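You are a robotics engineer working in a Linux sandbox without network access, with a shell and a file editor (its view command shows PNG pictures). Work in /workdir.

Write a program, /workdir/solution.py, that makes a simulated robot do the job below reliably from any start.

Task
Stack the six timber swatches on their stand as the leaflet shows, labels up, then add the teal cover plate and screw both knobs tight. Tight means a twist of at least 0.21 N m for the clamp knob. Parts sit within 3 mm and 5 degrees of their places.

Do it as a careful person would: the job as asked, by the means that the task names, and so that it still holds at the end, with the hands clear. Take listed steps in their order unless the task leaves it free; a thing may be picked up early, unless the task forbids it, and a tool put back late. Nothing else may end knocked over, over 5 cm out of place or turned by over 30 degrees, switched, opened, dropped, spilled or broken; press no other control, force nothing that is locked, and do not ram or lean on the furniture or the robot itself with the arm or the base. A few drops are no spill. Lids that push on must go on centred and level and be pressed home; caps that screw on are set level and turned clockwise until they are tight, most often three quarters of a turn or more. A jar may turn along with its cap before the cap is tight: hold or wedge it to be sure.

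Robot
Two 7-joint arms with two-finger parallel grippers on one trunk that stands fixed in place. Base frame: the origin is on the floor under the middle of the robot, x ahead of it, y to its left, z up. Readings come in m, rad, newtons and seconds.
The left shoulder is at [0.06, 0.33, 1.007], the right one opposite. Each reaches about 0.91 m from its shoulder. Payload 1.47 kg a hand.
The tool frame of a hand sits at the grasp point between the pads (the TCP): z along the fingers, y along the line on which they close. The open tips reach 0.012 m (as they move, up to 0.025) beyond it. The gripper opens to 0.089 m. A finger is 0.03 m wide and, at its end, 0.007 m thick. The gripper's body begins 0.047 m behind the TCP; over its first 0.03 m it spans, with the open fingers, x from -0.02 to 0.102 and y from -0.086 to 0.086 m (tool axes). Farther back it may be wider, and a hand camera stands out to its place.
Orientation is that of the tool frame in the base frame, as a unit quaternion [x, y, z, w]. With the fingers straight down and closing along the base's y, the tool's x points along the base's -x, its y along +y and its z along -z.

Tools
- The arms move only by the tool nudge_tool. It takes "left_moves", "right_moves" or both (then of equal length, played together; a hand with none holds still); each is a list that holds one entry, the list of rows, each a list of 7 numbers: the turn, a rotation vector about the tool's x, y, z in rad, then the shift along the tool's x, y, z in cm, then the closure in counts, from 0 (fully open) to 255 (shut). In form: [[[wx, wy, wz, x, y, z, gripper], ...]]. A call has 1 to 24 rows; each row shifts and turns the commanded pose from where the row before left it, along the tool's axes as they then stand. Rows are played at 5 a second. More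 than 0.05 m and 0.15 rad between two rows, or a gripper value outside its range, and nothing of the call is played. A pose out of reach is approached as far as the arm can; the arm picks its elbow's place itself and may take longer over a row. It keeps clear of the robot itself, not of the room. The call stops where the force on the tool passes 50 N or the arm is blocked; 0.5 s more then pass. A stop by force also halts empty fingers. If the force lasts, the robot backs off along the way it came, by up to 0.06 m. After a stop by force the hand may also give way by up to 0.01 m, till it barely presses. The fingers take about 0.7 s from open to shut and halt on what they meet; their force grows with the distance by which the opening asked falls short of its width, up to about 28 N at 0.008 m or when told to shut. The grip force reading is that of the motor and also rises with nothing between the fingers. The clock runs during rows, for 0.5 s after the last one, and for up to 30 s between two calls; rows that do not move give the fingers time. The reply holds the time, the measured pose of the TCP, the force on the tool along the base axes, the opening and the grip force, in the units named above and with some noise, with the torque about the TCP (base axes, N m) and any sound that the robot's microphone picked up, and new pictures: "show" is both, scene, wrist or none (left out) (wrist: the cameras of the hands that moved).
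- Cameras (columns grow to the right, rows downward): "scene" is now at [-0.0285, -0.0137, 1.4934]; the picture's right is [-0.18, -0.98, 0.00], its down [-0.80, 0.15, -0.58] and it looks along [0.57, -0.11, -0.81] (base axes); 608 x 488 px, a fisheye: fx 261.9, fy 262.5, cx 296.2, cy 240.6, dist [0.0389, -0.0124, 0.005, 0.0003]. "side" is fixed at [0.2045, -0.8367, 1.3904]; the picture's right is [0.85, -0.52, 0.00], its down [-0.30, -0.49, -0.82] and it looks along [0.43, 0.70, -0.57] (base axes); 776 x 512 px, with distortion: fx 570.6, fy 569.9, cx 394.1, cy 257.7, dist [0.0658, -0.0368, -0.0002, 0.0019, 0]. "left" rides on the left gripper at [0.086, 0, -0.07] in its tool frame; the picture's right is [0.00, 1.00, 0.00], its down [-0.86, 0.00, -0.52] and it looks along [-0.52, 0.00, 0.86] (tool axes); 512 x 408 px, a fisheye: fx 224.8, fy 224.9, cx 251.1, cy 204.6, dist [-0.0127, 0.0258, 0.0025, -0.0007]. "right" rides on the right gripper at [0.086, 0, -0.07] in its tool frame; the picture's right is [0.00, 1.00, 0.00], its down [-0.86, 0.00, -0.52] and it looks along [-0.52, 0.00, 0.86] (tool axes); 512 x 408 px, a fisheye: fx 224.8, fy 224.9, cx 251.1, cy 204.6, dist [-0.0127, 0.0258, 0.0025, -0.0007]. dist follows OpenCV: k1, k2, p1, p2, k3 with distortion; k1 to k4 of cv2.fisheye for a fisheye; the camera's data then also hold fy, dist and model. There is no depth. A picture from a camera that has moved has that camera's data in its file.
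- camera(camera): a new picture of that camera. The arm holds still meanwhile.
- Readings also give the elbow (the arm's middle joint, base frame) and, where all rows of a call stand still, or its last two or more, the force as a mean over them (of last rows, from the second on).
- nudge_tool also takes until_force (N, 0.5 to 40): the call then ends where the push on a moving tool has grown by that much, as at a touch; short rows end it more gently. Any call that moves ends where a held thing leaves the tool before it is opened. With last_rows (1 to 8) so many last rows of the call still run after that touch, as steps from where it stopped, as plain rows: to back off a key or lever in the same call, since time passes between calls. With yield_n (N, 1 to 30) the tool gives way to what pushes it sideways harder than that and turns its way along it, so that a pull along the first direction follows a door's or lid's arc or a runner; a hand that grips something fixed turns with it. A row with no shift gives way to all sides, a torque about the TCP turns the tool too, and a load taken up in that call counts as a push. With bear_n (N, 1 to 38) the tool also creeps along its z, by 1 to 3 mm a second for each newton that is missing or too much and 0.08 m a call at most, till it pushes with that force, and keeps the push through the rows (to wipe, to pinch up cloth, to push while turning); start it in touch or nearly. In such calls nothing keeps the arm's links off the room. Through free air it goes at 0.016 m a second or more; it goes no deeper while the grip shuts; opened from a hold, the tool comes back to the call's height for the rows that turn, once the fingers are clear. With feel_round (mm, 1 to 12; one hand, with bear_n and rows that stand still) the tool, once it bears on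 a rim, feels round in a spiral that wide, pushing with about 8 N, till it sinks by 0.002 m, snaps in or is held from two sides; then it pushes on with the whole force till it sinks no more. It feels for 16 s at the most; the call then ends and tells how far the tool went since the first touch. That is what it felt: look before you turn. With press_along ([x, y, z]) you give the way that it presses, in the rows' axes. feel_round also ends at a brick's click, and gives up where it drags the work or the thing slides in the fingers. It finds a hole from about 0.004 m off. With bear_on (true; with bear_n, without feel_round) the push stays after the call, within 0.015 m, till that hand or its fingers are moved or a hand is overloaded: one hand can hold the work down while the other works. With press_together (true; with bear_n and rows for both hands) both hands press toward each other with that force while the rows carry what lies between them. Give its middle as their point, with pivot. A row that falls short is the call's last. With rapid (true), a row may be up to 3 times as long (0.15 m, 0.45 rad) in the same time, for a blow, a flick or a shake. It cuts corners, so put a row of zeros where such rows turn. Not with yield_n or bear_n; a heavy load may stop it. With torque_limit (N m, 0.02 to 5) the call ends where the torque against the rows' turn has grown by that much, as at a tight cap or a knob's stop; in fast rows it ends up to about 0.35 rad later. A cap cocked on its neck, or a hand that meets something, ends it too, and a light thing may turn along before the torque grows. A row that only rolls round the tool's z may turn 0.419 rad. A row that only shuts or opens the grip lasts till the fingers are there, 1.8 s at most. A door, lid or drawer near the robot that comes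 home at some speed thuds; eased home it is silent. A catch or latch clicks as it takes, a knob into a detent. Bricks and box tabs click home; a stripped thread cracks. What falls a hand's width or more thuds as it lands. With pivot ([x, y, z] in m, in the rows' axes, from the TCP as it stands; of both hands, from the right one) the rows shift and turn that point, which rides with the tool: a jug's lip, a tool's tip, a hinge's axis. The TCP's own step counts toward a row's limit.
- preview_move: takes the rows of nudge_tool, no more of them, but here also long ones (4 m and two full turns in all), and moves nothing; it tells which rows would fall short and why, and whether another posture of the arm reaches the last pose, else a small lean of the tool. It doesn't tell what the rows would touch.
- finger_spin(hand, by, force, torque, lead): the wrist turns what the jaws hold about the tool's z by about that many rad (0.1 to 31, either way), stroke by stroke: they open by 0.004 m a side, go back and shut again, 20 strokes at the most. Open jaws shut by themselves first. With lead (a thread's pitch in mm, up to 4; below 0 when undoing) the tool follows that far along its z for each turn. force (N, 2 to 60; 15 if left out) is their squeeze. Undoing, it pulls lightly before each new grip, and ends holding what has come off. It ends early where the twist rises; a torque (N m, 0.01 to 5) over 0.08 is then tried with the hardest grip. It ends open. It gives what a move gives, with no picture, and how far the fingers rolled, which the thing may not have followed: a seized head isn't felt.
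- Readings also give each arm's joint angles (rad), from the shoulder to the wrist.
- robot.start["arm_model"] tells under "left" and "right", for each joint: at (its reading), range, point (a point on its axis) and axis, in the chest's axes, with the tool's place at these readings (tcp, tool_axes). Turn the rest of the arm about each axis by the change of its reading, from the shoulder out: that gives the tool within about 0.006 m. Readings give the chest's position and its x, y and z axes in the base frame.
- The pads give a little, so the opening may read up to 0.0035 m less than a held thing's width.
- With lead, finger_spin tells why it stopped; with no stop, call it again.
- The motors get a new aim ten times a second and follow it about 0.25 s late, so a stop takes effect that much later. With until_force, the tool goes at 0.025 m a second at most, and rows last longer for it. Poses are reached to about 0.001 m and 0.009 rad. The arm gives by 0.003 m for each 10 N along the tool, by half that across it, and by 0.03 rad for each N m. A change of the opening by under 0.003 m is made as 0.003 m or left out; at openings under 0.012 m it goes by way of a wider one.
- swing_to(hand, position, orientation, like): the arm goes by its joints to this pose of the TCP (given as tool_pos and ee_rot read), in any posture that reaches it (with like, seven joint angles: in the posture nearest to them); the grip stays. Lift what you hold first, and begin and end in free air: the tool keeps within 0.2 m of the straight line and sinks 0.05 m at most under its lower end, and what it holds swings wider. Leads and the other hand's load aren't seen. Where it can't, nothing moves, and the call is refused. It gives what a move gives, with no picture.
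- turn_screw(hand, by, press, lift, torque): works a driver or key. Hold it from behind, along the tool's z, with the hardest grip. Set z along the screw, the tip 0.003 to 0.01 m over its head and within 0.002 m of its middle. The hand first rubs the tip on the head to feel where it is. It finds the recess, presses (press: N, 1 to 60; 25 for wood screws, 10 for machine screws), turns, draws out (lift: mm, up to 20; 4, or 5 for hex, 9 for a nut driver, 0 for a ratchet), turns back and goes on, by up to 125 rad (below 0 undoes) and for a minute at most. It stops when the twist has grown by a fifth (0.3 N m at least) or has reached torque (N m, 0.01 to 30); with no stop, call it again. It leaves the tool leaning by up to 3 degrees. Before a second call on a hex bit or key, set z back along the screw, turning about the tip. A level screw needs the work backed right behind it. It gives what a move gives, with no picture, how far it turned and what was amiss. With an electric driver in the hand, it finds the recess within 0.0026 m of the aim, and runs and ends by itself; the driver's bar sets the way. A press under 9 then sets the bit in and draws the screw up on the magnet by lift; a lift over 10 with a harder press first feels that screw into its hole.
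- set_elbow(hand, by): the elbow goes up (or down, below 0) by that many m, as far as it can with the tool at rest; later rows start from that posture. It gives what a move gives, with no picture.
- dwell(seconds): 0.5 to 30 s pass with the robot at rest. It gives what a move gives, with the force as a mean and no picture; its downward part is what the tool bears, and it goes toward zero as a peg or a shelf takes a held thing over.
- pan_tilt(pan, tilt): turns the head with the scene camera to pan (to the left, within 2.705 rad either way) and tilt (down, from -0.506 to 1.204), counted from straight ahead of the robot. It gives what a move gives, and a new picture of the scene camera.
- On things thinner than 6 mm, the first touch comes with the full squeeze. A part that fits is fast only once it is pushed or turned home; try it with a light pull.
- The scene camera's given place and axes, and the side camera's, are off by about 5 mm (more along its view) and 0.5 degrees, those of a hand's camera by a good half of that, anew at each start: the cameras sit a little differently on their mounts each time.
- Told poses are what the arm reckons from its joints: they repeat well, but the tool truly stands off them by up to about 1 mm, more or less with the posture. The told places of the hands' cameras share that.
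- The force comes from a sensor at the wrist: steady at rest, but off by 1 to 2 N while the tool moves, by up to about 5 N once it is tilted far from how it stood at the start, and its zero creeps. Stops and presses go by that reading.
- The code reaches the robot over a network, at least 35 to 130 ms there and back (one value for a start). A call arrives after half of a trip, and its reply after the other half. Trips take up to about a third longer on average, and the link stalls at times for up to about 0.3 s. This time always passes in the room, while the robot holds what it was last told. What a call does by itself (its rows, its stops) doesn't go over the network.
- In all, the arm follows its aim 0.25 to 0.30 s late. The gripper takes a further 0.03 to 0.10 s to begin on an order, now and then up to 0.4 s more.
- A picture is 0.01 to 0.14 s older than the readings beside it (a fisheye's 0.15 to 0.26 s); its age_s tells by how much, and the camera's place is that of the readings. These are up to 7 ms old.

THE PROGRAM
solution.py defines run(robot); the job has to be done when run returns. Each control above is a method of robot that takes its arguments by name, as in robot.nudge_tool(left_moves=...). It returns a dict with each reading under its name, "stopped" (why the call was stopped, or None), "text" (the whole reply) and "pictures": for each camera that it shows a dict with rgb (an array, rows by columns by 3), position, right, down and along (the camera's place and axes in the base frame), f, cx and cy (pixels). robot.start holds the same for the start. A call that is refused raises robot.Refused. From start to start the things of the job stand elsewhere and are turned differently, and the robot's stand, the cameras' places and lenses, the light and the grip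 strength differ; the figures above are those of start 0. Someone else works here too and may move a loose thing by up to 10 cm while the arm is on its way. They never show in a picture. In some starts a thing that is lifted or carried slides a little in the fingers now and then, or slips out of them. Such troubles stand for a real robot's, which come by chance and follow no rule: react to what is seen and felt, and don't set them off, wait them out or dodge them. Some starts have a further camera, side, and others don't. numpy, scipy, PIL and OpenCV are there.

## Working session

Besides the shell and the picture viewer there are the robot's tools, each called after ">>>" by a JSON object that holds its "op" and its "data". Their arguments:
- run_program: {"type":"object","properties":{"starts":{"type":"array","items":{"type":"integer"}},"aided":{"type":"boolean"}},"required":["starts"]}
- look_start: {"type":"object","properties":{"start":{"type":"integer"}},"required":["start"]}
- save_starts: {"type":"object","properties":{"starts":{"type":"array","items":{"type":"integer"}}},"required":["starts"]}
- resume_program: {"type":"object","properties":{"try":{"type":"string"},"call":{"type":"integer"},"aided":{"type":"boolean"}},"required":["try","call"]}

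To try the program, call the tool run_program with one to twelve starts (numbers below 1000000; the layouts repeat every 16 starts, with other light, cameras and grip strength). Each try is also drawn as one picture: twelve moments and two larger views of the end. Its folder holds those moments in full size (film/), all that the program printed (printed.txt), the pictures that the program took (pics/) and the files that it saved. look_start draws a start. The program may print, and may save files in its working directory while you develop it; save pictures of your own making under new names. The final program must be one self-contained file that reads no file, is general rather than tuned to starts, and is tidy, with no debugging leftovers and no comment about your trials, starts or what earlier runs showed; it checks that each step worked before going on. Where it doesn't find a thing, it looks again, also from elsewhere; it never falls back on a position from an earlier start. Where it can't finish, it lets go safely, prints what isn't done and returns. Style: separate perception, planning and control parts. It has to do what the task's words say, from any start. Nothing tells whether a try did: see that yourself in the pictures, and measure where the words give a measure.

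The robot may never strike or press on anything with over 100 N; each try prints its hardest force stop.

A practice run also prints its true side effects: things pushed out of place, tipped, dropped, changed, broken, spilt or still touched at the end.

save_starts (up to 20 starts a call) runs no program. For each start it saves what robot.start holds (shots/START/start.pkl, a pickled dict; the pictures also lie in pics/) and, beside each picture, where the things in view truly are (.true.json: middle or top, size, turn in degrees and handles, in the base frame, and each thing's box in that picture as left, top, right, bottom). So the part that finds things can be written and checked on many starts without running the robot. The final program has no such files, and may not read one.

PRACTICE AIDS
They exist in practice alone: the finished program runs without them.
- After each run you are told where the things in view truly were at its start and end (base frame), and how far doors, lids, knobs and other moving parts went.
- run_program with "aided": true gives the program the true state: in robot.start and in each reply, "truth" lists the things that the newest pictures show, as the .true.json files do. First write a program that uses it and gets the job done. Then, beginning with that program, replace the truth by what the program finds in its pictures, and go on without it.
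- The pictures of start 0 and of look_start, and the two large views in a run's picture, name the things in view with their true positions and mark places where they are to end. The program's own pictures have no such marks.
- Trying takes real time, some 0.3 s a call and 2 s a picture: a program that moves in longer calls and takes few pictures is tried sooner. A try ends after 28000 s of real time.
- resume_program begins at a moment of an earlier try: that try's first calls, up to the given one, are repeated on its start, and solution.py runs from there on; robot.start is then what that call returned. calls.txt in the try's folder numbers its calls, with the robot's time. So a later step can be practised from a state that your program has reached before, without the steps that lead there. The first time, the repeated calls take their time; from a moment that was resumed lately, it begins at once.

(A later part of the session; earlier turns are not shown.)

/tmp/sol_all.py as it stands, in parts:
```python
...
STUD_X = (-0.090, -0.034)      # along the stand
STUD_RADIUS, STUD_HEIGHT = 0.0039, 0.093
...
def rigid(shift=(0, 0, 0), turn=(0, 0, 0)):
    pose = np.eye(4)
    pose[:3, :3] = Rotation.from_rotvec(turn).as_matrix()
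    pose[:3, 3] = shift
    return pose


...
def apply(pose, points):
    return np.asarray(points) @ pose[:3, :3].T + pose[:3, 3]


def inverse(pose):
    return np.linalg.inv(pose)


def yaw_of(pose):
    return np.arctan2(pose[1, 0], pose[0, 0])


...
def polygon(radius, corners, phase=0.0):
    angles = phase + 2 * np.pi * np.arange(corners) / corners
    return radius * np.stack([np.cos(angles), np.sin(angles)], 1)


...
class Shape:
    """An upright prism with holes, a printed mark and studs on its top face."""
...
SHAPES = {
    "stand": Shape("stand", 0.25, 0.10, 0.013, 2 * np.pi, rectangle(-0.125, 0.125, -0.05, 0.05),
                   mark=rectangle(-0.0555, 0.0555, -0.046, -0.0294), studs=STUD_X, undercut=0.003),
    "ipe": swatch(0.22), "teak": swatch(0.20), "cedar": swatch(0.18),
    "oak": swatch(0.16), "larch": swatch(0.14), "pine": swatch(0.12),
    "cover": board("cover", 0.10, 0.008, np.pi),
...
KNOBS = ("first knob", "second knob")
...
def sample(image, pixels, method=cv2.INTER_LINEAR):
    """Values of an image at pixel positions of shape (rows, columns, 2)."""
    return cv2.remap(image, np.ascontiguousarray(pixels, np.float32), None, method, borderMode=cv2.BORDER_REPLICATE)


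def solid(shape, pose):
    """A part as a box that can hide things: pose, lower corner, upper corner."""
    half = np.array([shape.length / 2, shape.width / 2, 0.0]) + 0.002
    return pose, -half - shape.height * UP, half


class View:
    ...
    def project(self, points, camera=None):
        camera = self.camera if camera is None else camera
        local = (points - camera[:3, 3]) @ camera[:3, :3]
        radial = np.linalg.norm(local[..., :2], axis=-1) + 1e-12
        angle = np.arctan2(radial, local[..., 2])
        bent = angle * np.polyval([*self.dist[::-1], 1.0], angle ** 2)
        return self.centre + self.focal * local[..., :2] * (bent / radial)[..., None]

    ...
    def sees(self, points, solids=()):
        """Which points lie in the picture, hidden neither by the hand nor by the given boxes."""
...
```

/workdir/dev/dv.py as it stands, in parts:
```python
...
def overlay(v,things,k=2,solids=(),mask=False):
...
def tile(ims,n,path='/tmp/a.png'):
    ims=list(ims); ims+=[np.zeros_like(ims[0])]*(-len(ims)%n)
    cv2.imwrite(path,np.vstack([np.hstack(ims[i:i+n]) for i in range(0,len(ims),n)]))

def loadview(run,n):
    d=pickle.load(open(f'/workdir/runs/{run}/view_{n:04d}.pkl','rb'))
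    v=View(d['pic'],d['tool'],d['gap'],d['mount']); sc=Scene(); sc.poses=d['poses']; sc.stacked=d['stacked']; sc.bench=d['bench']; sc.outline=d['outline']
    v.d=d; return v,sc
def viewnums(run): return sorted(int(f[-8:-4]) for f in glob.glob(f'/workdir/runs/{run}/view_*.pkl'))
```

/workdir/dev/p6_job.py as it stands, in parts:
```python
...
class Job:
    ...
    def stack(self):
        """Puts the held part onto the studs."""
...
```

```bash
cd /workdir/runs; grep -B3 -A1 "missed\|SLIPPED larch" 014_start103/printed.txt | cut -c1-140 | head -24; echo; grep -B4 -A2 "missed\|SLIPPED larch\|teak is not" 014_start104/printed.txt | cut -c1-140 | head -40; echo; grep -B3 -A2 "missed" 014_start101/printed.txt | cut -c1-140; echo; grep -B12 -m1 "BLOCKED teak" 014_start105/printed.txt | cut -c1-150
```

```text
[199 349] gripped larch 0.05 [0.5, -0.2, 0.1] d(0.4 0.0 -0.4|-6 -0 1)
[204 354] held larch d(1.0 -0.6 0.0|1 -1 2) hole:32/1.00 holeE:10/1.00 labelE:20/0.95 mark:11/1.00 side:29/1.00
[213 369] confirm larch d(-0.9 0.4 -0.5|-0 0 0) hole:32/1.00 holeE:10/1.00 mark:11/1.00 side:56/1.00 
Setback: the fingers missed the larch.
[221 383] found larch [0.6071 0.1009 0.7515] 
[225 393] confirm larch d(-0.5 -0.5 0.3|0 0 -6) hole:32/1.00 holeE:10/1.00 mark:11/1.00 side:56/1.00 
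Setback: the fingers missed the larch.
[233 407] found larch [0.6072 0.1006 0.7514] 
[237 417] confirm larch d(-0.6 -0.1 0.7|0 0 -5) hole:32/1.00 holeE:10/1.00 mark:11/1.00 side:56/1.00 
Setback: the fingers missed the larch.
[245 433] found larch [0.6072 0.0998 0.7508] 
[249 443] confirm larch d(-0.3 0.7 1.1|0 0 -4) hole:32/1.00 holeE:10/1.00 mark:11/1.00 side:56/1.00 
Setback: the fingers missed the larch.
[257 459] found larch [0.6073 0.1005 0.7514] 

[19 47] calibrated left [-0.3509  2.2959 -5.4456  1.599   0.2242 -0.6648] 0.7401 0.1433 17
[19 47] drag [-0.047  -0.0171  0.    ] ['cover'] -0.0317
[19 47] move cover right lean 0.0 x 0.0 to [ 0.6075 -0.6   ] 96.6411
[23 68] confirm cover d(-0.3 -0.2 0.8|0 -0 -1) hole:32/0.87 holeE:10/1.00 side:40/1.00 
Setback: the fingers missed the cover.
[30 78] found cover [0.6411 0.006  0.7489] 
[30 78] drag [-0.047  -0.0171  0.    ] ['cover'] -0.0317
--
[83 171] seat? ipe d(-0.3 0.3 0.1|0 -1 5) hole:32/0.56 holeE:10/0.90 mark:11/1.00 side:88/0.80
[83 171] confirm stand d(-0.2 -0.2 0.3|1 0 1) holeE:8/1.00 labelE:20/1.00 mark:28/0.77 side:100/1.00 stud:52/0.84 
[83 171] move teak left lean 0.0 x 0.0 to [0.595 0.125] -66.759
[87 182] unconfirmed teak hole:32/1.00 holeE:10/1.00 mark:11/0.55 side:80/0.97
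Setback: the teak is not where it was.
[90 186] found teak [0.6702 0.0961 0.7521] 
[90 186] move teak left lean 0.0 x 0.0 to [0.595 0.125] -66.7153
--
[225 399] move larch left lean 0.0 x 0.0 to [0.6075 0.1   ] -2.0846
[229 409] confirm larch d(-0.3 -0.5 -0.9|-0 -0 -2) hole:32/1.00 holeE:10/1.00 mark:11/1.00 side:56/0.98 
[233 415] gripped larch 0.0499 [0.1, 0.3, 0.7] d(0.1 -0.7 0.2|-6 4 -6)
[234 416]     l [0.7289 0.1746 0.7931] d(0.1 -0.5 0.7|-6 4 -6) F [0.1, 0.1, 0.7] [0.01, 0.03, 0.0] g 0.0172  stopped in row 3 (left hand): t
[234 416] SLIPPED larch 0.0172 [0.7289 0.175  0.7807] -1.8326
Setback: the larch slipped out of the fingers.
[238 421] found larch [0.7291 0.1749 0.7512] 
[238 421] move larch left lean 0.0 x 0.0 to [0.6075 0.1   ] -0.7988
[241 426] confirm larch d(-0.3 -0.1 0.5|0 0 -4) hole:32/1.00 holeE:10/1.00 mark:11/1.00 side:56/1.00 
[245 432] gripped larch 0.0499 [0.0, 0.1, 0.2] d(0.2 0.5 0.1|0 -2 -2)
[246 433]     l [0.7288 0.1748 0.7936] d(-0.3 -0.0 0.2|0 -2 -2) F [-0.2, 0.5, 0.2] [-0.06, -0.01, 0.0] g 0.0213  stopped in row 3 (left hand
[246 433] SLIPPED larch 0.0213 [0.7283 0.1748 0.7815] -0.9167
Setback: the larch slipped out of the fingers.
[250 438] found larch [0.7288 0.1769 0.7513] 

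[379 640] confirm stand d(-0.0 -0.2 -0.1|-0 0 -0) holeE:2/1.00 labelE:20/1.00 mark:4/0.25 side:100/1.00 stud:4/0.75 
[382 645] confirm first knob d(-0.3 0.3 -0.1|-0 -0 -12) hole:16/1.00 side:33/1.00 
[386 651] gripped first knob 0.0 [0.6, -0.2, 0.1] d(-0.2 0.4 -0.9|-4 2 -4)
Setback: the fingers missed the first knob.
[391 657] found first knob [ 0.5974 -0.3551  0.7554] 
[394 661] confirm first knob d(-0.7 0.8 0.1|-0 -0 -45) hole:16/1.00 side:33/0.88 

[71 146] lowered ipe 0.3067 [0.5, 0.2, 3.3]
[75 152] seat? ipe d(-0.0 -0.3 0.4|-0 -0 14) hole:32/0.66 holeE:10/0.89 mark:11/0.91 side:88/0.89
[75 152] confirm stand d(-0.1 -0.0 0.2|-0 -0 -0) holeE:8/1.00 labelE:20/1.00 mark:28/0.63 side:100/1.00 stud:52/0.85 
[75 152] move teak left lean 0.0 x 0.0 to [0.595  0.0875] 82.7879
[79 161] confirm teak d(0.3 -0.2 0.4|0 -1 -0) hole:32/1.00 holeE:10/1.00 mark:11/1.00 side:80/0.97 
[84 168] gripped teak 0.0499 [-0.7, -0.4, 0.8] d(-0.4 0.4 -1.0|2 -1 2)
[89 175] held teak d(-0.2 -0.6 -0.2|-2 -0 -2) hole:32/0.97 holeE:10/1.00 labelE:10/1.00 mark:11/1.00 side:48/1.00
[98 191] confirm teak d(0.2 1.0 0.2|0 -0 -1) hole:32/1.00 holeE:10/1.00 mark:11/1.00 side:80/0.99 
[103 198] gripped teak 0.0499 [0.1, -0.6, 1.4] d(-0.1 0.0 -0.5|3 -4 0)
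[108 207] held teak d(4.9 -0.1 1.0|-1 9 -2) hole:32/0.61 holeE:10/0.38 labelE:10/0.05 mark:11/0.02 side:49/0.69
[108 207] seat? ipe d(0.1 -0.1 0.2|-0 -0 10) hole:16/0.88 mark:11/1.00 side:43/0.74
[110 210] held teak d(3.7 -0.4 0.2|-0 -5 -1) hole:32/0.50 holeE:10/0.00 labelE:10/0.02 mark:11/0.07 side:49/0.70
[112 213] BLOCKED teak 93.0919 (0, 0)
```

```bash
cd /workdir/dev; cat > t13.py <<'EOF'
from dv import *
ims=[]
for run,n in (('014_start105',98),('014_start105',108),('014_start103',213),('014_start107',372),('014_start100',382),('014_start102',35)):
    v,sc=loadview(run,n); th=dict(sc.poses)
    if v.d['load']: th[v.d['load'][0]]=v.tool@v.d['load'][1]
    v.rgb=255*(v.rgb/255)**.8
    ims.append(overlay(v,th,k=1))
tile(ims,3)
EOF
python t13.py; sed -n 210,222p ../runs/014_start103/calls.txt
```

```text
210 362.7 s nudge_tool
211 366.8 s nudge_tool
212 368.0 s nudge_tool
213 368.9 s nudge_tool
214 370.2 s nudge_tool
215 371.9 s nudge_tool
216 372.7 s nudge_tool
217 373.9 s nudge_tool
218 374.9 s nudge_tool
219 378.9 s nudge_tool
220 381.8 s nudge_tool
221 382.8 s nudge_tool
222 386.8 s nudge_tool
```

View /tmp/a.png

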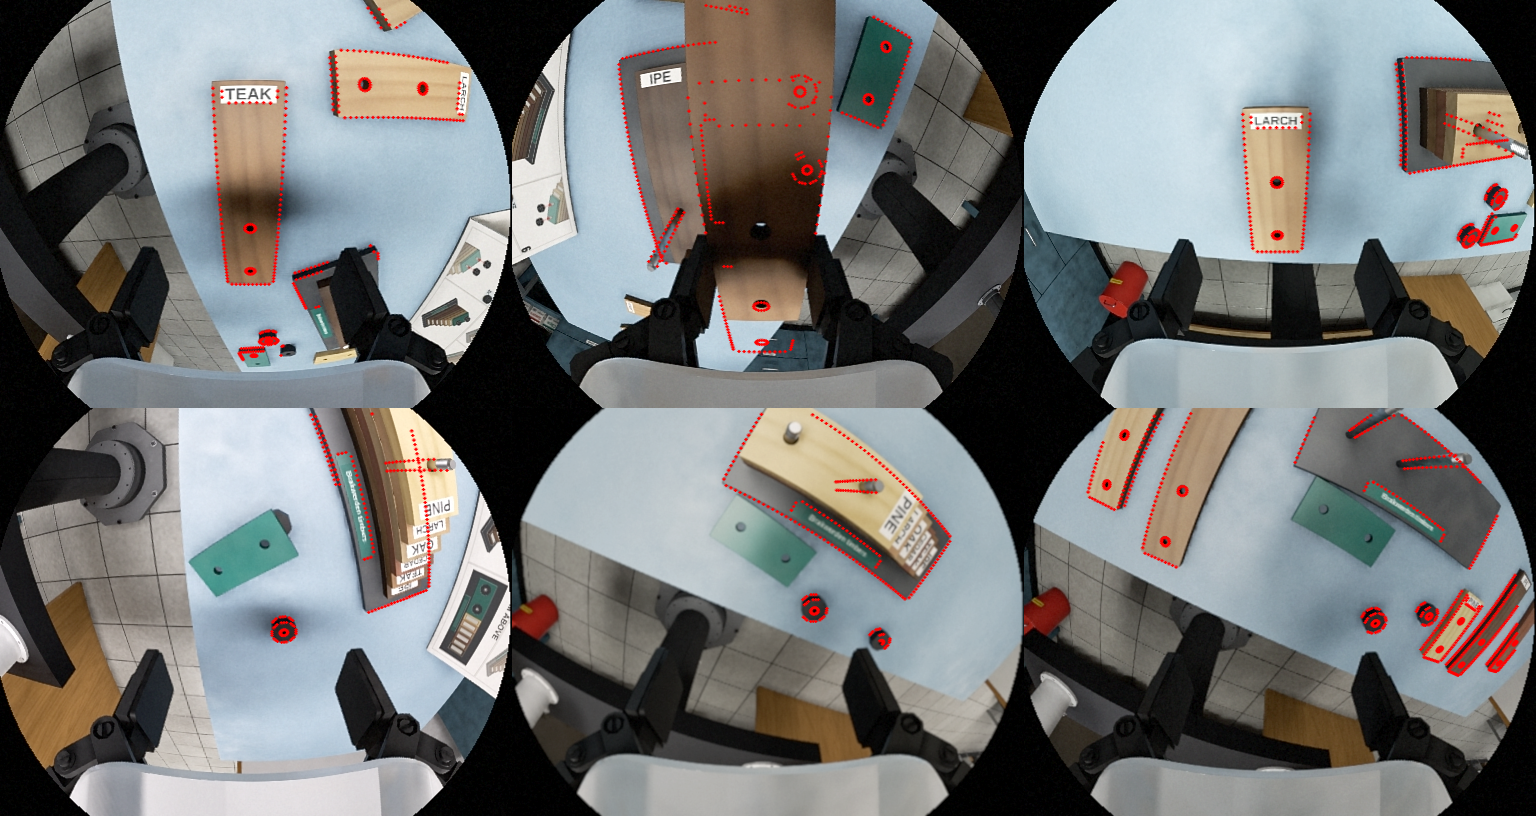

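```bash
cd /workdir/dev; cat > t14.py <<'EOF'
from dv import *
TIP=Shape("tip",.0064,.0064,0.0,2*np.pi,polygon(.0033,12))
def tipfit(v,S,i,solids=()):
    g=S@rigid((STUD_X[i],0,STUD_HEIGHT)); P=apply(g,np.c_[polygon(.0033,12),np.zeros(12)])
    if not v.sees(P,solids).all(): return None
    # bright blob centroid
    xs=np.arange(-.006,.0061,.0002); G=np.stack(np.meshgrid(xs,xs,[0],indexing='ij'),-1)[:,:,0]
    L=sample(v.light,v.project(apply(g,G))).min(-1)
    r=np.linalg.norm(G[...,:2],axis=-1); k=cv2.getStructuringElement(cv2.MORPH_ELLIPSE,(31,31)).astype(np.float32)
    R=cv2.filter2D(L,-1,k/k.sum()); R[r>.0025]=-1; a=np.unravel_index(R.argmax(),R.shape)
    return 1000*G[a][:2]
for run in ['014_start101','014_start103','014_start104','014_start106']:
    print(run); out=[]
    for n in viewnums(run):
        v,sc=loadview(run,n)
        if 'stand' not in sc.poses or v.d['side']!='right' or 'cover' not in sc.stacked: continue
        S=sc.poses['stand']; loc=inverse(S)@v.tool
        if abs(loc[1,3])>.1 or abs(yaw_of(loc))>.1 or 'second knob' in sc.stacked: continue
        sol=[solid(SHAPES[v.d['load'][0]],v.tool@v.d['load'][1])] if v.d['load'] else []
        r=[None if KNOBS[i] in sc.stacked else tipfit(v,S,i,sol) for i in (0,1)]
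        if any(x is not None for x in r) and len(out)<7: out.append(1); print('  ',n,(loc[:3,3]*1000).round(0),r, v.d['load'] and (v.d['load'][1][:3,3]*1000).round(1))
EOF
python t14.py
```

```text
014_start101
   379 [ -0.   0. 138.] [array([-2.4, -0. ]), array([-0.6, -0.2])] None
   404 [-91. -85. 133.] [array([-0.2,  0.2]), array([-0.2, -0. ])] [ 0.4  0.  10.6]
   406 [-90.   0. 130.] [None, array([2.4, 0.6])] [-0.   0.6 10.3]
   416 [-90.  -1. 131.] [None, array([2.2, 0.6])] None
   441 [-91.  -0. 131.] [None, array([2. , 0.6])] None
   485 [-33. -86. 134.] [None, array([-0.6,  0.2])] [-0.4  0.  10. ]
014_start103
   330 [ -0.  -1. 138.] [array([-2.4, -0.4]), array([-0.4, -0.2])] None
   342 [-91. -85. 135.] [array([-0.8,  0.2]), array([-0.4,  0.2])] [ 0.5  0.  10.5]
   344 [-90.  -0. 132.] [None, array([1.4, 1.2])] [-0.4  0.6 10.2]
   352 [-90.   0. 130.] [None, array([1.8, 0.4])] None
   377 [-90.   0. 131.] [None, array([ 2.4, -0. ])] None
   419 [-33. -85. 133.] [None, array([-0.2,  0.2])] [-0.6  0.   9.7]
014_start104
   359 [  0.  -0. 137.] [array([-2.4, -0. ]), array([-0.6, -0.2])] None
   389 [-90. -84. 135.] [array([-0.6,  0.2]), array([-0.4, -0. ])] [-0.4  0.  10.9]
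   391 [-90.   1. 132.] [None, array([2.4, 0.2])] [-0.2  0.6 10.5]
   401 [-90.  -1. 131.] [None, array([-0.4, -0. ])] None
   426 [-90.  -0. 131.] [None, array([2.4, 0.2])] None
   428 [ -0.  -0. 137.] [None, array([-0.4, -0.2])] None
   430 [-90.   0. 130.] [None, array([ 2.4, -0. ])] None
014_start106
   415 [ -0.  -0. 138.] [array([-2.4,  0.6]), array([-0.6, -0. ])] None
   427 [-90. -85. 133.] [array([-0.4,  0.2]), array([-0.2,  0.2])] [-0.2  0.   9.4]
   429 [-90.   1. 129.] [None, array([ 2.2, -0. ])] [-0.3  0.7  8.4]
   437 [-90.  -0. 131.] [None, array([ 2., -0.])] None
   465 [-90.  -0. 131.] [None, array([1.4, 0.4])] None
   509 [-33. -85. 135.] [None, array([ 0.2, -0.4])] [-0.4  0.  10.5]
```

```bash
cd /workdir/dev; ls -la; wc -l p*.py dbg.py dv.py build.py; cat build.py dbg.py dv.py
```

```text
total 212
drwxr-xr-x 3 agent agent  4096 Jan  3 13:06 .
drwxr-xr-x 7 agent agent  4096 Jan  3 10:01 ..
-rw-r--r-- 1 agent agent   650 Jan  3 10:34 build.py
-rw-r--r-- 1 agent agent   898 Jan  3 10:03 cam0.py
-rw-r--r-- 1 agent agent  3560 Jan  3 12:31 dbg.py
-rw-r--r-- 1 agent agent  2364 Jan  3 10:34 dv.py
-rw-r--r-- 1 agent agent  1554 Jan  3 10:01 e1.py
-rw-r--r-- 1 agent agent  1318 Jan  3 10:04 e2.py
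-rw-r--r-- 1 agent agent   728 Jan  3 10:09 e3.py
-rw-r--r-- 1 agent agent   391 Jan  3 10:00 kin.py
drwxr-xr-x 2 agent agent  4096 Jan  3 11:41 old
-rw-r--r-- 1 agent agent  5159 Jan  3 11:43 p0_model.py
-rw-r--r-- 1 agent agent 12754 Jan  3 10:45 p1_perception.py
-rw-r--r-- 1 agent agent  2247 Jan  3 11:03 p2_calib.py
-rw-r--r-- 1 agent agent 11571 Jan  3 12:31 p3_find.py
-rw-r--r-- 1 agent agent 13941 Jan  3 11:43 p4_plan.py
-rw-r--r-- 1 agent agent  3866 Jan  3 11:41 p5_control.py
-rw-r--r-- 1 agent agent 22981 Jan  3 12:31 p6_job.py
-rw-r--r-- 1 agent agent   640 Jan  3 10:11 t1.py
-rw-r--r-- 1 agent agent  2375 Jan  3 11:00 t10.py
-rw-r--r-- 1 agent agent   672 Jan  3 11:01 t11.py
-rw-r--r-- 1 agent agent   894 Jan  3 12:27 t12.py
-rw-r--r-- 1 agent agent   345 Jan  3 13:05 t13.py
-rw-r--r-- 1 agent agent  1381 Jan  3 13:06 t14.py
-rw-r--r-- 1 agent agent   507 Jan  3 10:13 t2.py
-rw-r--r-- 1 agent agent  2044 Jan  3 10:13 t3.py
-rw-r--r-- 1 agent agent  2165 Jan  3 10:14 t3g.py
-rw-r--r-- 1 agent agent   626 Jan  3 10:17 t4.py
-rw-r--r-- 1 agent agent  1263 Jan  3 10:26 t5.py
-rw-r--r-- 1 agent agent   293 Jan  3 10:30 t6.py
-rw-r--r-- 1 agent agent  1813 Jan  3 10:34 t7.py
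-rw-r--r-- 1 agent agent   276 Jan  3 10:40 t8.py
-rw-r--r-- 1 agent agent   927 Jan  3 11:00 t9.py
-rw-r--r-- 1 agent agent  1692 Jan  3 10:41 x1.py
-rw-r--r-- 1 agent agent  1339 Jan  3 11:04 x2.py
-rw-r--r-- 1 agent agent  1631 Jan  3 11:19 x3.py
-rw-r--r-- 1 agent agent  1225 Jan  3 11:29 x4.py
-rw-r--r-- 1 agent agent  1496 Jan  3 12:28 x5.py
-rw-r--r-- 1 agent agent  3082 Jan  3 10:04 xlib.py
  154 p0_model.py
  252 p1_perception.py
   43 p2_calib.py
  207 p3_find.py
  277 p4_plan.py
   88 p5_control.py
  481 p6_job.py
   53 dbg.py
   43 dv.py
   11 build.py
 1609 total
"""build.py final | dev [verbose] [resume=path] [extra=file]"""
import sys, os, re
d='/workdir/dev/'
src=''.join(open(d+f).read() for f in sorted(os.listdir(d)) if re.match(r'p\d.*\.py$',f))
if sys.argv[1]=='final':
    src=''.join(l for l in src.splitlines(True) if not l.rstrip().endswith('#dbg'))
else:
    o=dict(a.split('=') if '=' in a else (a,True) for a in sys.argv[2:])
    src+=open(d+'dbg.py').read()+'\nVERBOSE=%r\nRESUME=%r\n'%(bool(o.get('verbose')),o.get('resume'))
    if 'extra' in o: src+=open(d+o['extra']).read()
compile(src,'solution.py','exec'); open('/workdir/solution.py','w').write(src); print(len(src.splitlines()),'lines')


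# ---- development helpers ----
import pickle, os, sys
np.set_printoptions(precision=4, suppress=True, linewidth=220)
DBG = dict(truth={}, n=0, time=0.0, calls=0, verbose=False)
def note(*a):
    print('[%d %.0f]' % (DBG['calls'], DBG['time']), *[np.round(x, 4) if isinstance(x, (float, np.floating, np.ndarray)) else x for x in a], flush=True)
def show(f): return ' '.join('%s:%d/%.2f' % (k.replace(' end', 'E'), f.shown[k], f.support(k)) for k in sorted(map(str, f.shown)))
def diff(a, b):
    return 'd(%s|%s)' % (' '.join('%.1f' % v for v in 1000 * (inverse(a) @ b)[:3, 3]), ' '.join('%.0f' % v for v in 1000 * turn_between(a, b)))
def truth_diff(name, pose):
    key = 'swatch stand' if name == 'stand' else 'clamp' if name in KNOBS else name
    c = [t for t in DBG['truth'].get('all', []) if t['name'].startswith(key)]
    if not c: return ''
    t = min(c, key=lambda t: np.linalg.norm(np.array(t['centre'][:2]) - pose[:2, 3]))
    return 'T(%.1f %.1f %.1f)' % (*(1000 * (pose[:2, 3] - t['centre'][:2])), np.degrees(wrap(yaw_of(pose) - np.radians(t['yaw']) + (np.pi / 8 if name in KNOBS else 0), min(np.pi, SHAPES[name].symmetry))))
def trace_move(arm, target, options):
    if DBG['verbose'] or (arm.reading['stopped'] and 'until_force' not in options):
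        note('   ', arm.side[0], target[:3, 3], diff(target, arm.pose), 'F', arm.read('ft_force'), arm.read('ft_torque'), 'g', arm.gap, options or '', (arm.reading['stopped'] or '')[:200 if 'until_force' not in options else 18])
def keep_view(arm, view):
    if 'truth' in arm.reading: DBG['truth']['all'] = arm.reading['truth']
    job = DBG.get('job')
    if job is None: return
    with open('view_%04d.pkl' % DBG['calls'], 'wb') as f:
        pickle.dump(dict(pic=arm.reading['pictures'][arm.side], tool=view.tool, gap=view.gap, mount=arm.mount.copy(), side=arm.side, poses=dict(job.scene.poses), stacked=list(job.scene.stacked),
                         load=job.load and (job.load.name, job.load.pose.copy()), bench=job.scene.bench, outline=job.scene.outline, truth=arm.reading.get('truth')), f)
class Counting:
    def __init__(s, robot): s._r = robot; s.start = robot.start; s.Refused = robot.Refused
    def __getattr__(s, k):
        f = getattr(s._r, k)
        def call(*a, **kw):
            r = f(*a, **kw); DBG['calls'] += 1; DBG['time'] = r.get('time', DBG['time'])
            for key in r:
                if 'sound' in key or 'hear' in key: note('SOUND', r[key])
            return r
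        return call
def checkpoint(job, tag):
    st = dict(scene=job.scene.__dict__, home=job.home, tight=job.tight, measured=job.measured, load=job.load and (job.load.name, job.load.pose), active=job.active and job.active.side,
              arms={s: (a.mount, a.opening) for s, a in job.arms.items()}, calls=DBG['calls'])
    pickle.dump(st, open('cp_%s.pkl' % tag.replace(' ', '_'), 'wb'))
import atexit
def summary():
    print('.' * 1500); print('calls', DBG['calls'], 'time', DBG['time'], *DBG.get('events', []), sep=' | ')
def resume(job, robot):
    DBG['job'] = job; DBG['verbose'] = VERBOSE
    c = Counting(robot)
    for a in job.arms.values(): a.robot = c
    if RESUME:
        st = pickle.load(open(RESUME, 'rb')); job.scene.__dict__.update(st['scene']); job.home = st['home']; job.tight = st.get('tight', []); job.measured = st.get('measured'); job.load = st['load'] and Load(*st['load'])
        job.active = job.arms.get(st['active']); DBG['calls'] = st['calls']
        for s, (m, o) in st['arms'].items(): job.arms[s].mount[:] = m; job.arms[s].opening = o
    return job
import pickle, json, glob, sys, os
src=''.join(open(f'/workdir/dev/{f}').read() for f in sorted(os.listdir('/workdir/dev')) if f[0]=='p' and f[1].isdigit() and f.endswith('.py'))
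src+=open('/workdir/dev/dbg.py').read()
open('/tmp/sol_all.py','w').write(src)
exec(compile(src,'/tmp/sol_all.py','exec'))
np.set_printoptions(precision=4, suppress=True, linewidth=200)
def truth(i):
    th={}
    for f in glob.glob(f'/workdir/shots/{i%16}/pics/*.true.json'):
        for t in json.load(open(f))['things']: th[(t['name'],tuple(t['centre']))]=t
    out={}; k=0
    for key in sorted(th):
        t=th[key]; n=t['name'].split()[0]
        if n=='swatch': n='stand'
        if n=='clamp': n=KNOBS[k]; k+=1
        out[n]=level([*t['centre'][:2],.74+SHAPES[n].height],np.radians(t['yaw']))
    return out
def load(run,side,mount=None):
    mount=np.zeros(6) if mount is None else mount
    vs=[]
    for l in pickle.load(open(f'/workdir/runs/{run}/log_{side}.pkl','rb')):
        T=np.eye(4); T[:3,3],T[:3,:3]=l['pose']
        v=View(l['pic'],T,l['reply'][side+'_finger_gap'],mount); v.tag=l['tag']; vs.append(v)
    return vs
def overlay(v,things,k=2,solids=(),mask=False):
    im=cv2.resize(v.rgb[...,::-1].astype(np.uint8),None,fx=k,fy=k,interpolation=cv2.INTER_CUBIC)
    for n,T in things.items():
        e=visible_edges(SHAPES[n],T,v,solids)
        for q in e.pixels(T): cv2.circle(im,tuple(np.round(((q+.5)*k-.5)*16).astype(int)),16,(0,0,255),-1,cv2.LINE_AA,4)
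    if mask:
        a=np.stack(np.meshgrid(np.linspace(-1.3,1.3,130),np.linspace(-1,1,100)),-1).reshape(-1,2); r=np.linalg.norm(a,axis=1,keepdims=True)
        X=apply(v.camera,np.hstack([a/r*np.sin(r),np.cos(r)])*.3)
        for q in v.project(X[~v.sees(X,solids)]): cv2.circle(im,tuple(np.round(q*k).astype(int)),1,(0,255,0),-1)
    return im
def tile(ims,n,path='/tmp/a.png'):
    ims=list(ims); ims+=[np.zeros_like(ims[0])]*(-len(ims)%n)
    cv2.imwrite(path,np.vstack([np.hstack(ims[i:i+n]) for i in range(0,len(ims),n)]))

def loadview(run,n):
    d=pickle.load(open(f'/workdir/runs/{run}/view_{n:04d}.pkl','rb'))
    v=View(d['pic'],d['tool'],d['gap'],d['mount']); sc=Scene(); sc.poses=d['poses']; sc.stacked=d['stacked']; sc.bench=d['bench']; sc.outline=d['outline']
    v.d=d; return v,sc
def viewnums(run): return sorted(int(f[-8:-4]) for f in glob.glob(f'/workdir/runs/{run}/view_*.pkl'))
```

```bash
cd /workdir/dev; cat p0*.py p1*.py
```

```text
"""Stacks six timber swatches and a cover plate on their stand and screws both knobs tight.

The leaflet's order is longest swatch first, with the labelled ends stepping back like a stair.
The studs lie beyond the reach of an upright hand, so the stand is drawn closer, the stack is
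built by the right hand (the left one passes parts over), and the stand is slid back again.

Sections: geometry, perception, planning, control, the job.
"""
from dataclasses import dataclass

import cv2
import numpy as np
from scipy.spatial.transform import Rotation

# ======================================================================================
# Geometry. Metres and radians; poses are 4x4 matrices in the base frame. A part's frame
# sits in the middle of its top face, z up, x towards its label end.
# ======================================================================================

UP = np.array([0.0, 0.0, 1.0])
BENCH_HEIGHT = 0.74            # usual bench height; the seed for the measured one
HOLE_INSET, HOLE_PITCH, HOLE_RADIUS = 0.022, 0.056, 0.0047
STUD_X = (-0.090, -0.034)      # along the stand
STUD_RADIUS, STUD_HEIGHT = 0.0039, 0.093
THREAD_PITCH = 0.00125
FULL_GAP = 0.0888


def wrap(angle, period=2 * np.pi):
    return (angle + period / 2) % period - period / 2


def unit(v):
    return v / (np.linalg.norm(v, axis=-1, keepdims=True) + 1e-12)


def rigid(shift=(0, 0, 0), turn=(0, 0, 0)):
    pose = np.eye(4)
    pose[:3, :3] = Rotation.from_rotvec(turn).as_matrix()
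    pose[:3, 3] = shift
    return pose


def level(position, yaw):
    return rigid(position, (0, 0, yaw))


def hand_pose(position, yaw, lean=0.0):
    """Fingers down, camera towards `yaw`; `lean` swings the fingertips towards the camera side."""
    return level(position, yaw) @ rigid(turn=(np.pi, 0, 0)) @ rigid(turn=(0, lean, 0))


def shifted(pose, offset):
    return rigid(offset) @ pose


def apply(pose, points):
    return np.asarray(points) @ pose[:3, :3].T + pose[:3, 3]


def inverse(pose):
    return np.linalg.inv(pose)


def yaw_of(pose):
    return np.arctan2(pose[1, 0], pose[0, 0])


def tilt_of(pose):
    return np.arccos(np.clip(abs(pose[2, 2]), 0, 1))


def turn_between(a, b):
    return Rotation.from_matrix(a[:3, :3].T @ b[:3, :3]).as_rotvec()


def distance(a, b):
    """Distance between two poses over the bench."""
    return np.linalg.norm(a[:2, 3] - b[:2, 3])


def rectangle(x0, x1, y0, y1):
    return np.array([[x0, y0], [x1, y0], [x1, y1], [x0, y1]])


def polygon(radius, corners, phase=0.0):
    angles = phase + 2 * np.pi * np.arange(corners) / corners
    return radius * np.stack([np.cos(angles), np.sin(angles)], 1)


def depth_inside(outline, points):
    """How far points lie inside a convex, anticlockwise outline."""
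    inward = unit(np.roll(outline, -1, 0) - outline)[:, ::-1] * (-1, 1)
    return (points[..., :2] @ inward.T - (outline * inward).sum(1)).min(-1)


def tip_reach(gap):
    """How far the fingertips stand out beyond the TCP; they swing on links as the jaws move."""
    return np.sqrt(0.055 ** 2 - ((gap - 0.018) / 2) ** 2) - 0.0297


@dataclass(eq=False)
class Shape:
    """An upright prism with holes, a printed mark and studs on its top face."""
    kind: str
    length: float
    width: float
    height: float
    symmetry: float                # smallest turn that maps it onto itself
    outline: np.ndarray
    holes: tuple = ()
    hole_radius: float = HOLE_RADIUS
    mark: np.ndarray = None
    studs: tuple = ()
    undercut: float = 0.0          # the flanks end this far above the foot

    @property
    def foot(self):
        """The point of the underside in the midst of the holes."""
        return np.array([np.mean(self.holes), 0.0, -self.height])


def board(kind, length, height, symmetry, mark=None):
    first = HOLE_INSET - length / 2
    return Shape(kind, length, 0.05, height, symmetry, rectangle(-length / 2, length / 2, -0.025, 0.025),
                 holes=(first, first + HOLE_PITCH), mark=mark)


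def swatch(length):
    return board("swatch", length, 0.012, 2 * np.pi, rectangle(length / 2 - 0.016, length / 2 - 0.003, -0.019, 0.019))


KNOB = Shape("knob", 0.0285, 0.0285, 0.016, np.pi / 4, polygon(0.0153, 8, np.pi / 8),
             holes=(0.0,), hole_radius=0.0043, undercut=0.0037)
SHAPES = {
    "stand": Shape("stand", 0.25, 0.10, 0.013, 2 * np.pi, rectangle(-0.125, 0.125, -0.05, 0.05),
                   mark=rectangle(-0.0555, 0.0555, -0.046, -0.0294), studs=STUD_X, undercut=0.003),
    "ipe": swatch(0.22), "teak": swatch(0.20), "cedar": swatch(0.18),
    "oak": swatch(0.16), "larch": swatch(0.14), "pine": swatch(0.12),
    "cover": board("cover", 0.10, 0.008, np.pi),
    "first knob": KNOB, "second knob": KNOB,
}
LAYERS = ("ipe", "teak", "cedar", "oak", "larch", "pine", "cover")
KNOBS = ("first knob", "second knob")


def seat(name):
    """Where a part belongs, in the stand's frame."""
    if name in KNOBS:
        return rigid((STUD_X[KNOBS.index(name)], 0, seat("cover")[2, 3] + KNOB.height))
    top = sum(SHAPES[layer].height for layer in LAYERS[:LAYERS.index(name) + 1])
    return rigid((STUD_X[0] - SHAPES[name].holes[0], 0, top))


# ======================================================================================
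# Perception
# ======================================================================================

GAMMA = 2.2


def ramp(x, zero, one):
    return np.clip((x - zero) / (one - zero), 0, 1)


def sample(image, pixels, method=cv2.INTER_LINEAR):
    """Values of an image at pixel positions of shape (rows, columns, 2)."""
    return cv2.remap(image, np.ascontiguousarray(pixels, np.float32), None, method, borderMode=cv2.BORDER_REPLICATE)


def solid(shape, pose):
    """A part as a box that can hide things: pose, lower corner, upper corner."""
    half = np.array([shape.length / 2, shape.width / 2, 0.0]) + 0.002
    return pose, -half - shape.height * UP, half


class View:
    """One picture of a hand camera. `mount` is the hand's shared correction of the camera's told place."""

    def __init__(self, picture, tool, gap, mount):
        self.rgb = picture["rgb"].astype(np.float32)
        self.light = (self.rgb / 255) ** GAMMA     # the lens blurs light, so edges are located in linear light
        self.focal = np.array([picture["f"], picture["fy"]])
        self.centre = np.array([picture["cx"], picture["cy"]])
        self.dist = np.asarray(picture["dist"])
        self.told = np.eye(4)
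        self.told[:3] = np.column_stack([picture[k] for k in ("right", "down", "along", "position")])
        self.tool, self.gap, self.mount = tool, gap, mount
        smooth = cv2.GaussianBlur(self.rgb, (0, 0), 0.9)
        scale = 8 * (smooth.mean(2, keepdims=True) + 30)
        dx, dy = cv2.Sobel(smooth, -1, 1, 0) / scale, cv2.Sobel(smooth, -1, 0, 1) / scale
        self.tensor = np.stack([(dx * dx).mean(2), (dx * dy).mean(2), (dy * dy).mean(2)], -1)

    @property
    def camera(self):
        return self.told @ rigid(self.mount[:3], self.mount[3:])

    def project(self, points, camera=None):
        camera = self.camera if camera is None else camera
        local = (points - camera[:3, 3]) @ camera[:3, :3]
        radial = np.linalg.norm(local[..., :2], axis=-1) + 1e-12
        angle = np.arctan2(radial, local[..., 2])
        bent = angle * np.polyval([*self.dist[::-1], 1.0], angle ** 2)
        return self.centre + self.focal * local[..., :2] * (bent / radial)[..., None]

    def hand_solids(self):
        half, tip = self.gap / 2, tip_reach(self.gap)
        solids = [(self.tool, np.array([-0.03, -0.06, -0.07]), np.array([0.031, 0.06, -0.047]))]
        for pose in (self.tool, self.tool @ rigid(turn=(0, 0, np.pi))):
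            solids.append((pose, np.array([-0.018, half - 0.002, tip - 0.06]), np.array([0.018, half + 0.014, tip + 0.002])))
            solids.append((pose, np.array([-0.02, min(half, 0.02) - 0.004, -0.07]), np.array([0.02, half + 0.035, tip - 0.038])))
        return solids

    def sees(self, points, solids=()):
        """Which points lie in the picture, hidden neither by the hand nor by the given boxes."""
        pixels = self.project(points)
        size = np.array(self.rgb.shape[1::-1])
        seen = np.all((pixels > 5) & (pixels < size - 6), axis=-1)
        seen &= np.linalg.norm((pixels - self.centre) / self.focal, axis=-1) < 1.08
        for pose, low, high in [*self.hand_solids(), *solids]:
            back = inverse(pose)
            eye = apply(back, self.camera[:3, 3])
            ray = apply(back, points) - eye + 1e-12
            a, b = (low - eye) / ray, (high - eye) / ray
            enter, leave = np.minimum(a, b).max(-1), np.maximum(a, b).min(-1)
            seen &= ~((enter < leave) & (enter < 1) & (leave > 0))
        return seen

    def contrast(self, pixels, normals):
        """Relative change of colour per pixel across the given directions."""
        t = sample(self.tensor, pixels)
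        nx, ny = normals[..., 0], normals[..., 1]
        return np.sqrt(np.maximum(t[..., 0] * nx * nx + 2 * t[..., 1] * nx * ny + t[..., 2] * ny * ny, 0))

    def edge_offsets(self, pixels, normals, span):
        """Sub-pixel offset along each normal to the edge within `span` pixels, and that edge's contrast."""
        steps = np.arange(-span - 3, span + 3.01, 0.5)
        line = pixels[:, None] + steps[None, :, None] * normals[:, None]
        along = normals[:, None, ::-1] * (1, -1)
        profile = sum(sample(self.light, line + k * along, cv2.INTER_CUBIC) for k in (-1, 0, 1)) / 3
        taps = np.arange(-5, 6) * 0.5
        kernel = taps * np.exp(-0.5 * (taps / 0.7) ** 2)
        slope = cv2.filter2D(profile, -1, kernel[None] / (kernel @ taps))[:, 5:-5]
        strength = np.sqrt((slope ** 2).mean(2))
        before, here, after = strength[:, :-2], strength[:, 1:-1], strength[:, 2:]
        offsets = steps[6:-6]
        peaks = np.where((here >= before) & (here > after), here * np.exp(-0.5 * (offsets / span) ** 2), 0)
        best = (np.arange(len(pixels)), peaks.argmax(1))
        fine = 0.25 * (after[best] - before[best]) / np.maximum(2 * here[best] - before[best] - after[best], 1e-9)
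        mean = np.maximum(profile.mean((1, 2)), 1e-4)
        contrast = (peaks[best] > 0) * here[best] / (GAMMA * mean * (1 + 30 / (255 * mean ** (1 / GAMMA))))
        return offsets[best[1]] + np.clip(fine, -0.25, 0.25), contrast


# ---- Edge models and their fit to pictures ----

@dataclass
class Edges:
    """Points on those edges of a part that one view shows, in the part's frame."""
    view: View
    points: np.ndarray
    normals: np.ndarray            # in the picture
    feature: np.ndarray
    found: np.ndarray = None       # pixels where the picture has the edge
    weight: np.ndarray = None

    def pixels(self, pose, camera=None):
        return self.view.project(apply(pose, self.points), camera)

    def measure(self, pose, span):
        pixels = self.pixels(pose)
        offsets, contrast = self.view.edge_offsets(pixels, self.normals, span)
        self.found = pixels + offsets[:, None] * self.normals
        self.weight = ramp(contrast, 0.012, 0.06)

    def misses(self, pose, camera=None):
        return ((self.pixels(pose, camera) - self.found) * self.normals).sum(1)


def trace(outline, spacing):
    """Points along a closed outline, clear of its corners, with their tangents and side numbers."""
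    points, tangents, sides = [], [], []
    for side, (a, b) in enumerate(zip(outline, np.roll(outline, -1, 0))):
        count = max(1, int(np.linalg.norm(b - a) / spacing))
        for share in (np.arange(count) + 1) / (count + 1):
            points.append([*(a + share * (b - a)), 0.0])
            tangents.append([*unit(b - a), 0.0])
            sides.append(side)
    return np.array(points), np.array(tangents), np.array(sides)


def visible_edges(shape, pose, view, solids=()):
    eye = apply(inverse(pose), view.camera[:3, 3])

    def normals_at(points, tangents):
        step = view.project(apply(pose, points + 1e-4 * tangents)) - view.project(apply(pose, points))
        return unit(step[:, ::-1] * (1, -1))

    top, tangents, sides = trace(shape.outline, 0.003 if shape.kind == "knob" else 0.005)
    foot = top - (shape.height - shape.undercut) * UP
    names = np.array(["side", "label end", "side", "hole end"])[sides] if len(shape.outline) == 4 else np.full(len(top), "side")
    facing = ((eye - top) * np.cross(tangents, UP)).sum(1) > 0

    def pixels_from_top(points):
        apart = view.project(apply(pose, points)) - view.project(apply(pose, top))
        return np.abs((apart * normals_at(top, tangents)).sum(1))

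    # Two edges that lie close in the picture blur into each other, so neither is used.
    flank = pixels_from_top(foot)
    use_top, use_foot = ~facing | (flank > 3.5) | (flank < 0.6), facing & (flank > 3.5)
    if shape.kind == "swatch":
        use_top &= (names != "label end") | (pixels_from_top(top - (shape.length / 2 - shape.mark[1, 0], 0, 0)) > 4.5)
    groups = [(top[use_top], tangents[use_top], names[use_top]), (foot[use_foot], tangents[use_foot], names[use_foot])]
    for x in shape.holes:
        rim = polygon(1.0, 16)
        points = np.column_stack([shape.hole_radius * rim + (x, 0), np.zeros(16)])
        groups.append((points, np.column_stack([-rim[:, 1], rim[:, 0], np.zeros(16)]), np.full(16, "hole")))
    if shape.mark is not None:
        points, tangents, _ = trace(shape.mark, 0.005)
        inner = (np.abs(points[:, 0]) < shape.length / 2 - 0.005) & (np.abs(points[:, 1]) < shape.width / 2 - 0.005)
        groups.append((points[inner], tangents[inner], np.full(inner.sum(), "mark")))
    for x in shape.studs:
        axis = np.array([[x, 0, z] for z in np.arange(0.01, STUD_HEIGHT - 0.004, 0.006)])
        if np.linalg.norm(eye[:2] - axis[0, :2]) > 0.04:
            across = STUD_RADIUS * unit(np.cross(eye - axis[0], UP))
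            groups += [(axis + sign * across, np.tile(UP, (len(axis), 1)), np.full(len(axis), "stud")) for sign in (1, -1)]
    points, tangents, names = (np.concatenate(column) for column in zip(*groups))
    seen = view.sees(apply(pose, points), solids)
    return Edges(view, points[seen], normals_at(points, tangents)[seen], names[seen])


def robust_step(residuals, count, weights, spread, offset):
    """One Gauss-Newton step on edge misses in pixels, with a Gaussian prior of the given spread."""
    base = residuals(np.zeros(count))
    jacobian = np.stack([(residuals(1e-5 * axis) - base) / 1e-5 for axis in np.eye(count)], 1)
    step = np.zeros(count)
    for softness in (6.0, 2.0, 0.8, 0.4, 0.4):
        w = weights / (1 + ((base + jacobian @ step) / softness) ** 2) / 0.5 ** 2
        system = jacobian.T @ (jacobian * w[:, None]) + np.diag(spread ** -2.0)
        step = -np.linalg.solve(system, jacobian.T @ (w * base) + offset / spread ** 2)
    return step


@dataclass
class Fit:
    pose: np.ndarray
    shown: dict                    # per feature: how many of its points the views show
    matched: dict                  # and how many of these lie on an edge in the picture

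    def support(self, *features):
        features = features or self.shown
        return sum(self.matched.get(f, 0) for f in features) / max(sum(self.shown.get(f, 0) for f in features), 1)

    def count(self, *features):
        return sum(self.shown.get(f, 0) for f in features or self.shown)


# How far a part may be from its guess: shift along and turn about its own x, y, z.
LYING = np.array([0.01, 0.01, 0.0003, 0.001, 0.001, 0.1])
FALLEN = np.array([0.01, 0.01, 0.01, 0.1, 0.1, 0.1])
HELD = np.array([0.01, 0.001, 0.003, 0.004, 0.05, 0.01])


def search_pose(edge_sets, pose, ranges):
    """The pose on a grid about the guess whose edges meet most contrast. `ranges`: axis -> half width."""
    axes = list(ranges)
    rates = [[(e.pixels(pose @ rigid(*np.split(1e-4 * np.eye(6)[axis], 2))) - e.pixels(pose)) / 1e-4 for axis in axes]
             for e in edge_sets]
    ticks = []
    for i, axis in enumerate(axes):
        speed = max(np.percentile(np.linalg.norm(rate[i], axis=1), 80) for rate in rates)
        ticks.append(np.linspace(-1, 1, 2 * int(np.clip(ranges[axis] * speed / 1.3, 1, 12)) + 1) * ranges[axis])
    grid = np.stack(np.meshgrid(*ticks), -1).reshape(-1, len(axes))
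    score = 0
    for edges, rate in zip(edge_sets, rates):
        pixels = edges.pixels(pose) + np.tensordot(grid, np.array(rate), 1)
        score = score + np.tanh(edges.view.contrast(pixels, edges.normals) / 0.08).sum(1)
    step = np.zeros(6)
    step[axes] = grid[score.argmax()]
    return pose @ rigid(step[:3], step[3:])


def fit_shape(shape, guess, views, spread=LYING, search=None, solids=()):
    """Fits a part's edges to the pictures, starting from a guessed pose."""
    def edges_at(pose):
        return [e for e in (visible_edges(shape, pose, view, solids) for view in views) if len(e.points) >= 6]

    pose, edge_sets = guess, edges_at(guess)
    if search and edge_sets:
        pose = search_pose(edge_sets, pose, search)
    for span in (2.5, 2.0, 1.5):
        edge_sets = edges_at(pose)
        if not edge_sets:
            return Fit(guess, {}, {})
        for edges in edge_sets:
            edges.measure(pose, span)
        offset = np.concatenate([(inverse(guess) @ pose)[:3, 3], turn_between(guess, pose)])
        step = robust_step(lambda d: np.concatenate([e.misses(pose @ rigid(d[:3], d[3:])) for e in edge_sets]),
                           6, np.concatenate([e.weight for e in edge_sets]), spread, offset)
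        pose = pose @ rigid(step[:3], step[3:])
    features = np.concatenate([e.feature for e in edge_sets])
    matched = np.concatenate([(np.abs(e.misses(pose)) < 0.9) * np.minimum(2 * e.weight, 1) for e in edge_sets])
    return Fit(pose, {f: (features == f).sum() for f in set(features)},
               {f: matched[features == f].sum() for f in set(features)})
```

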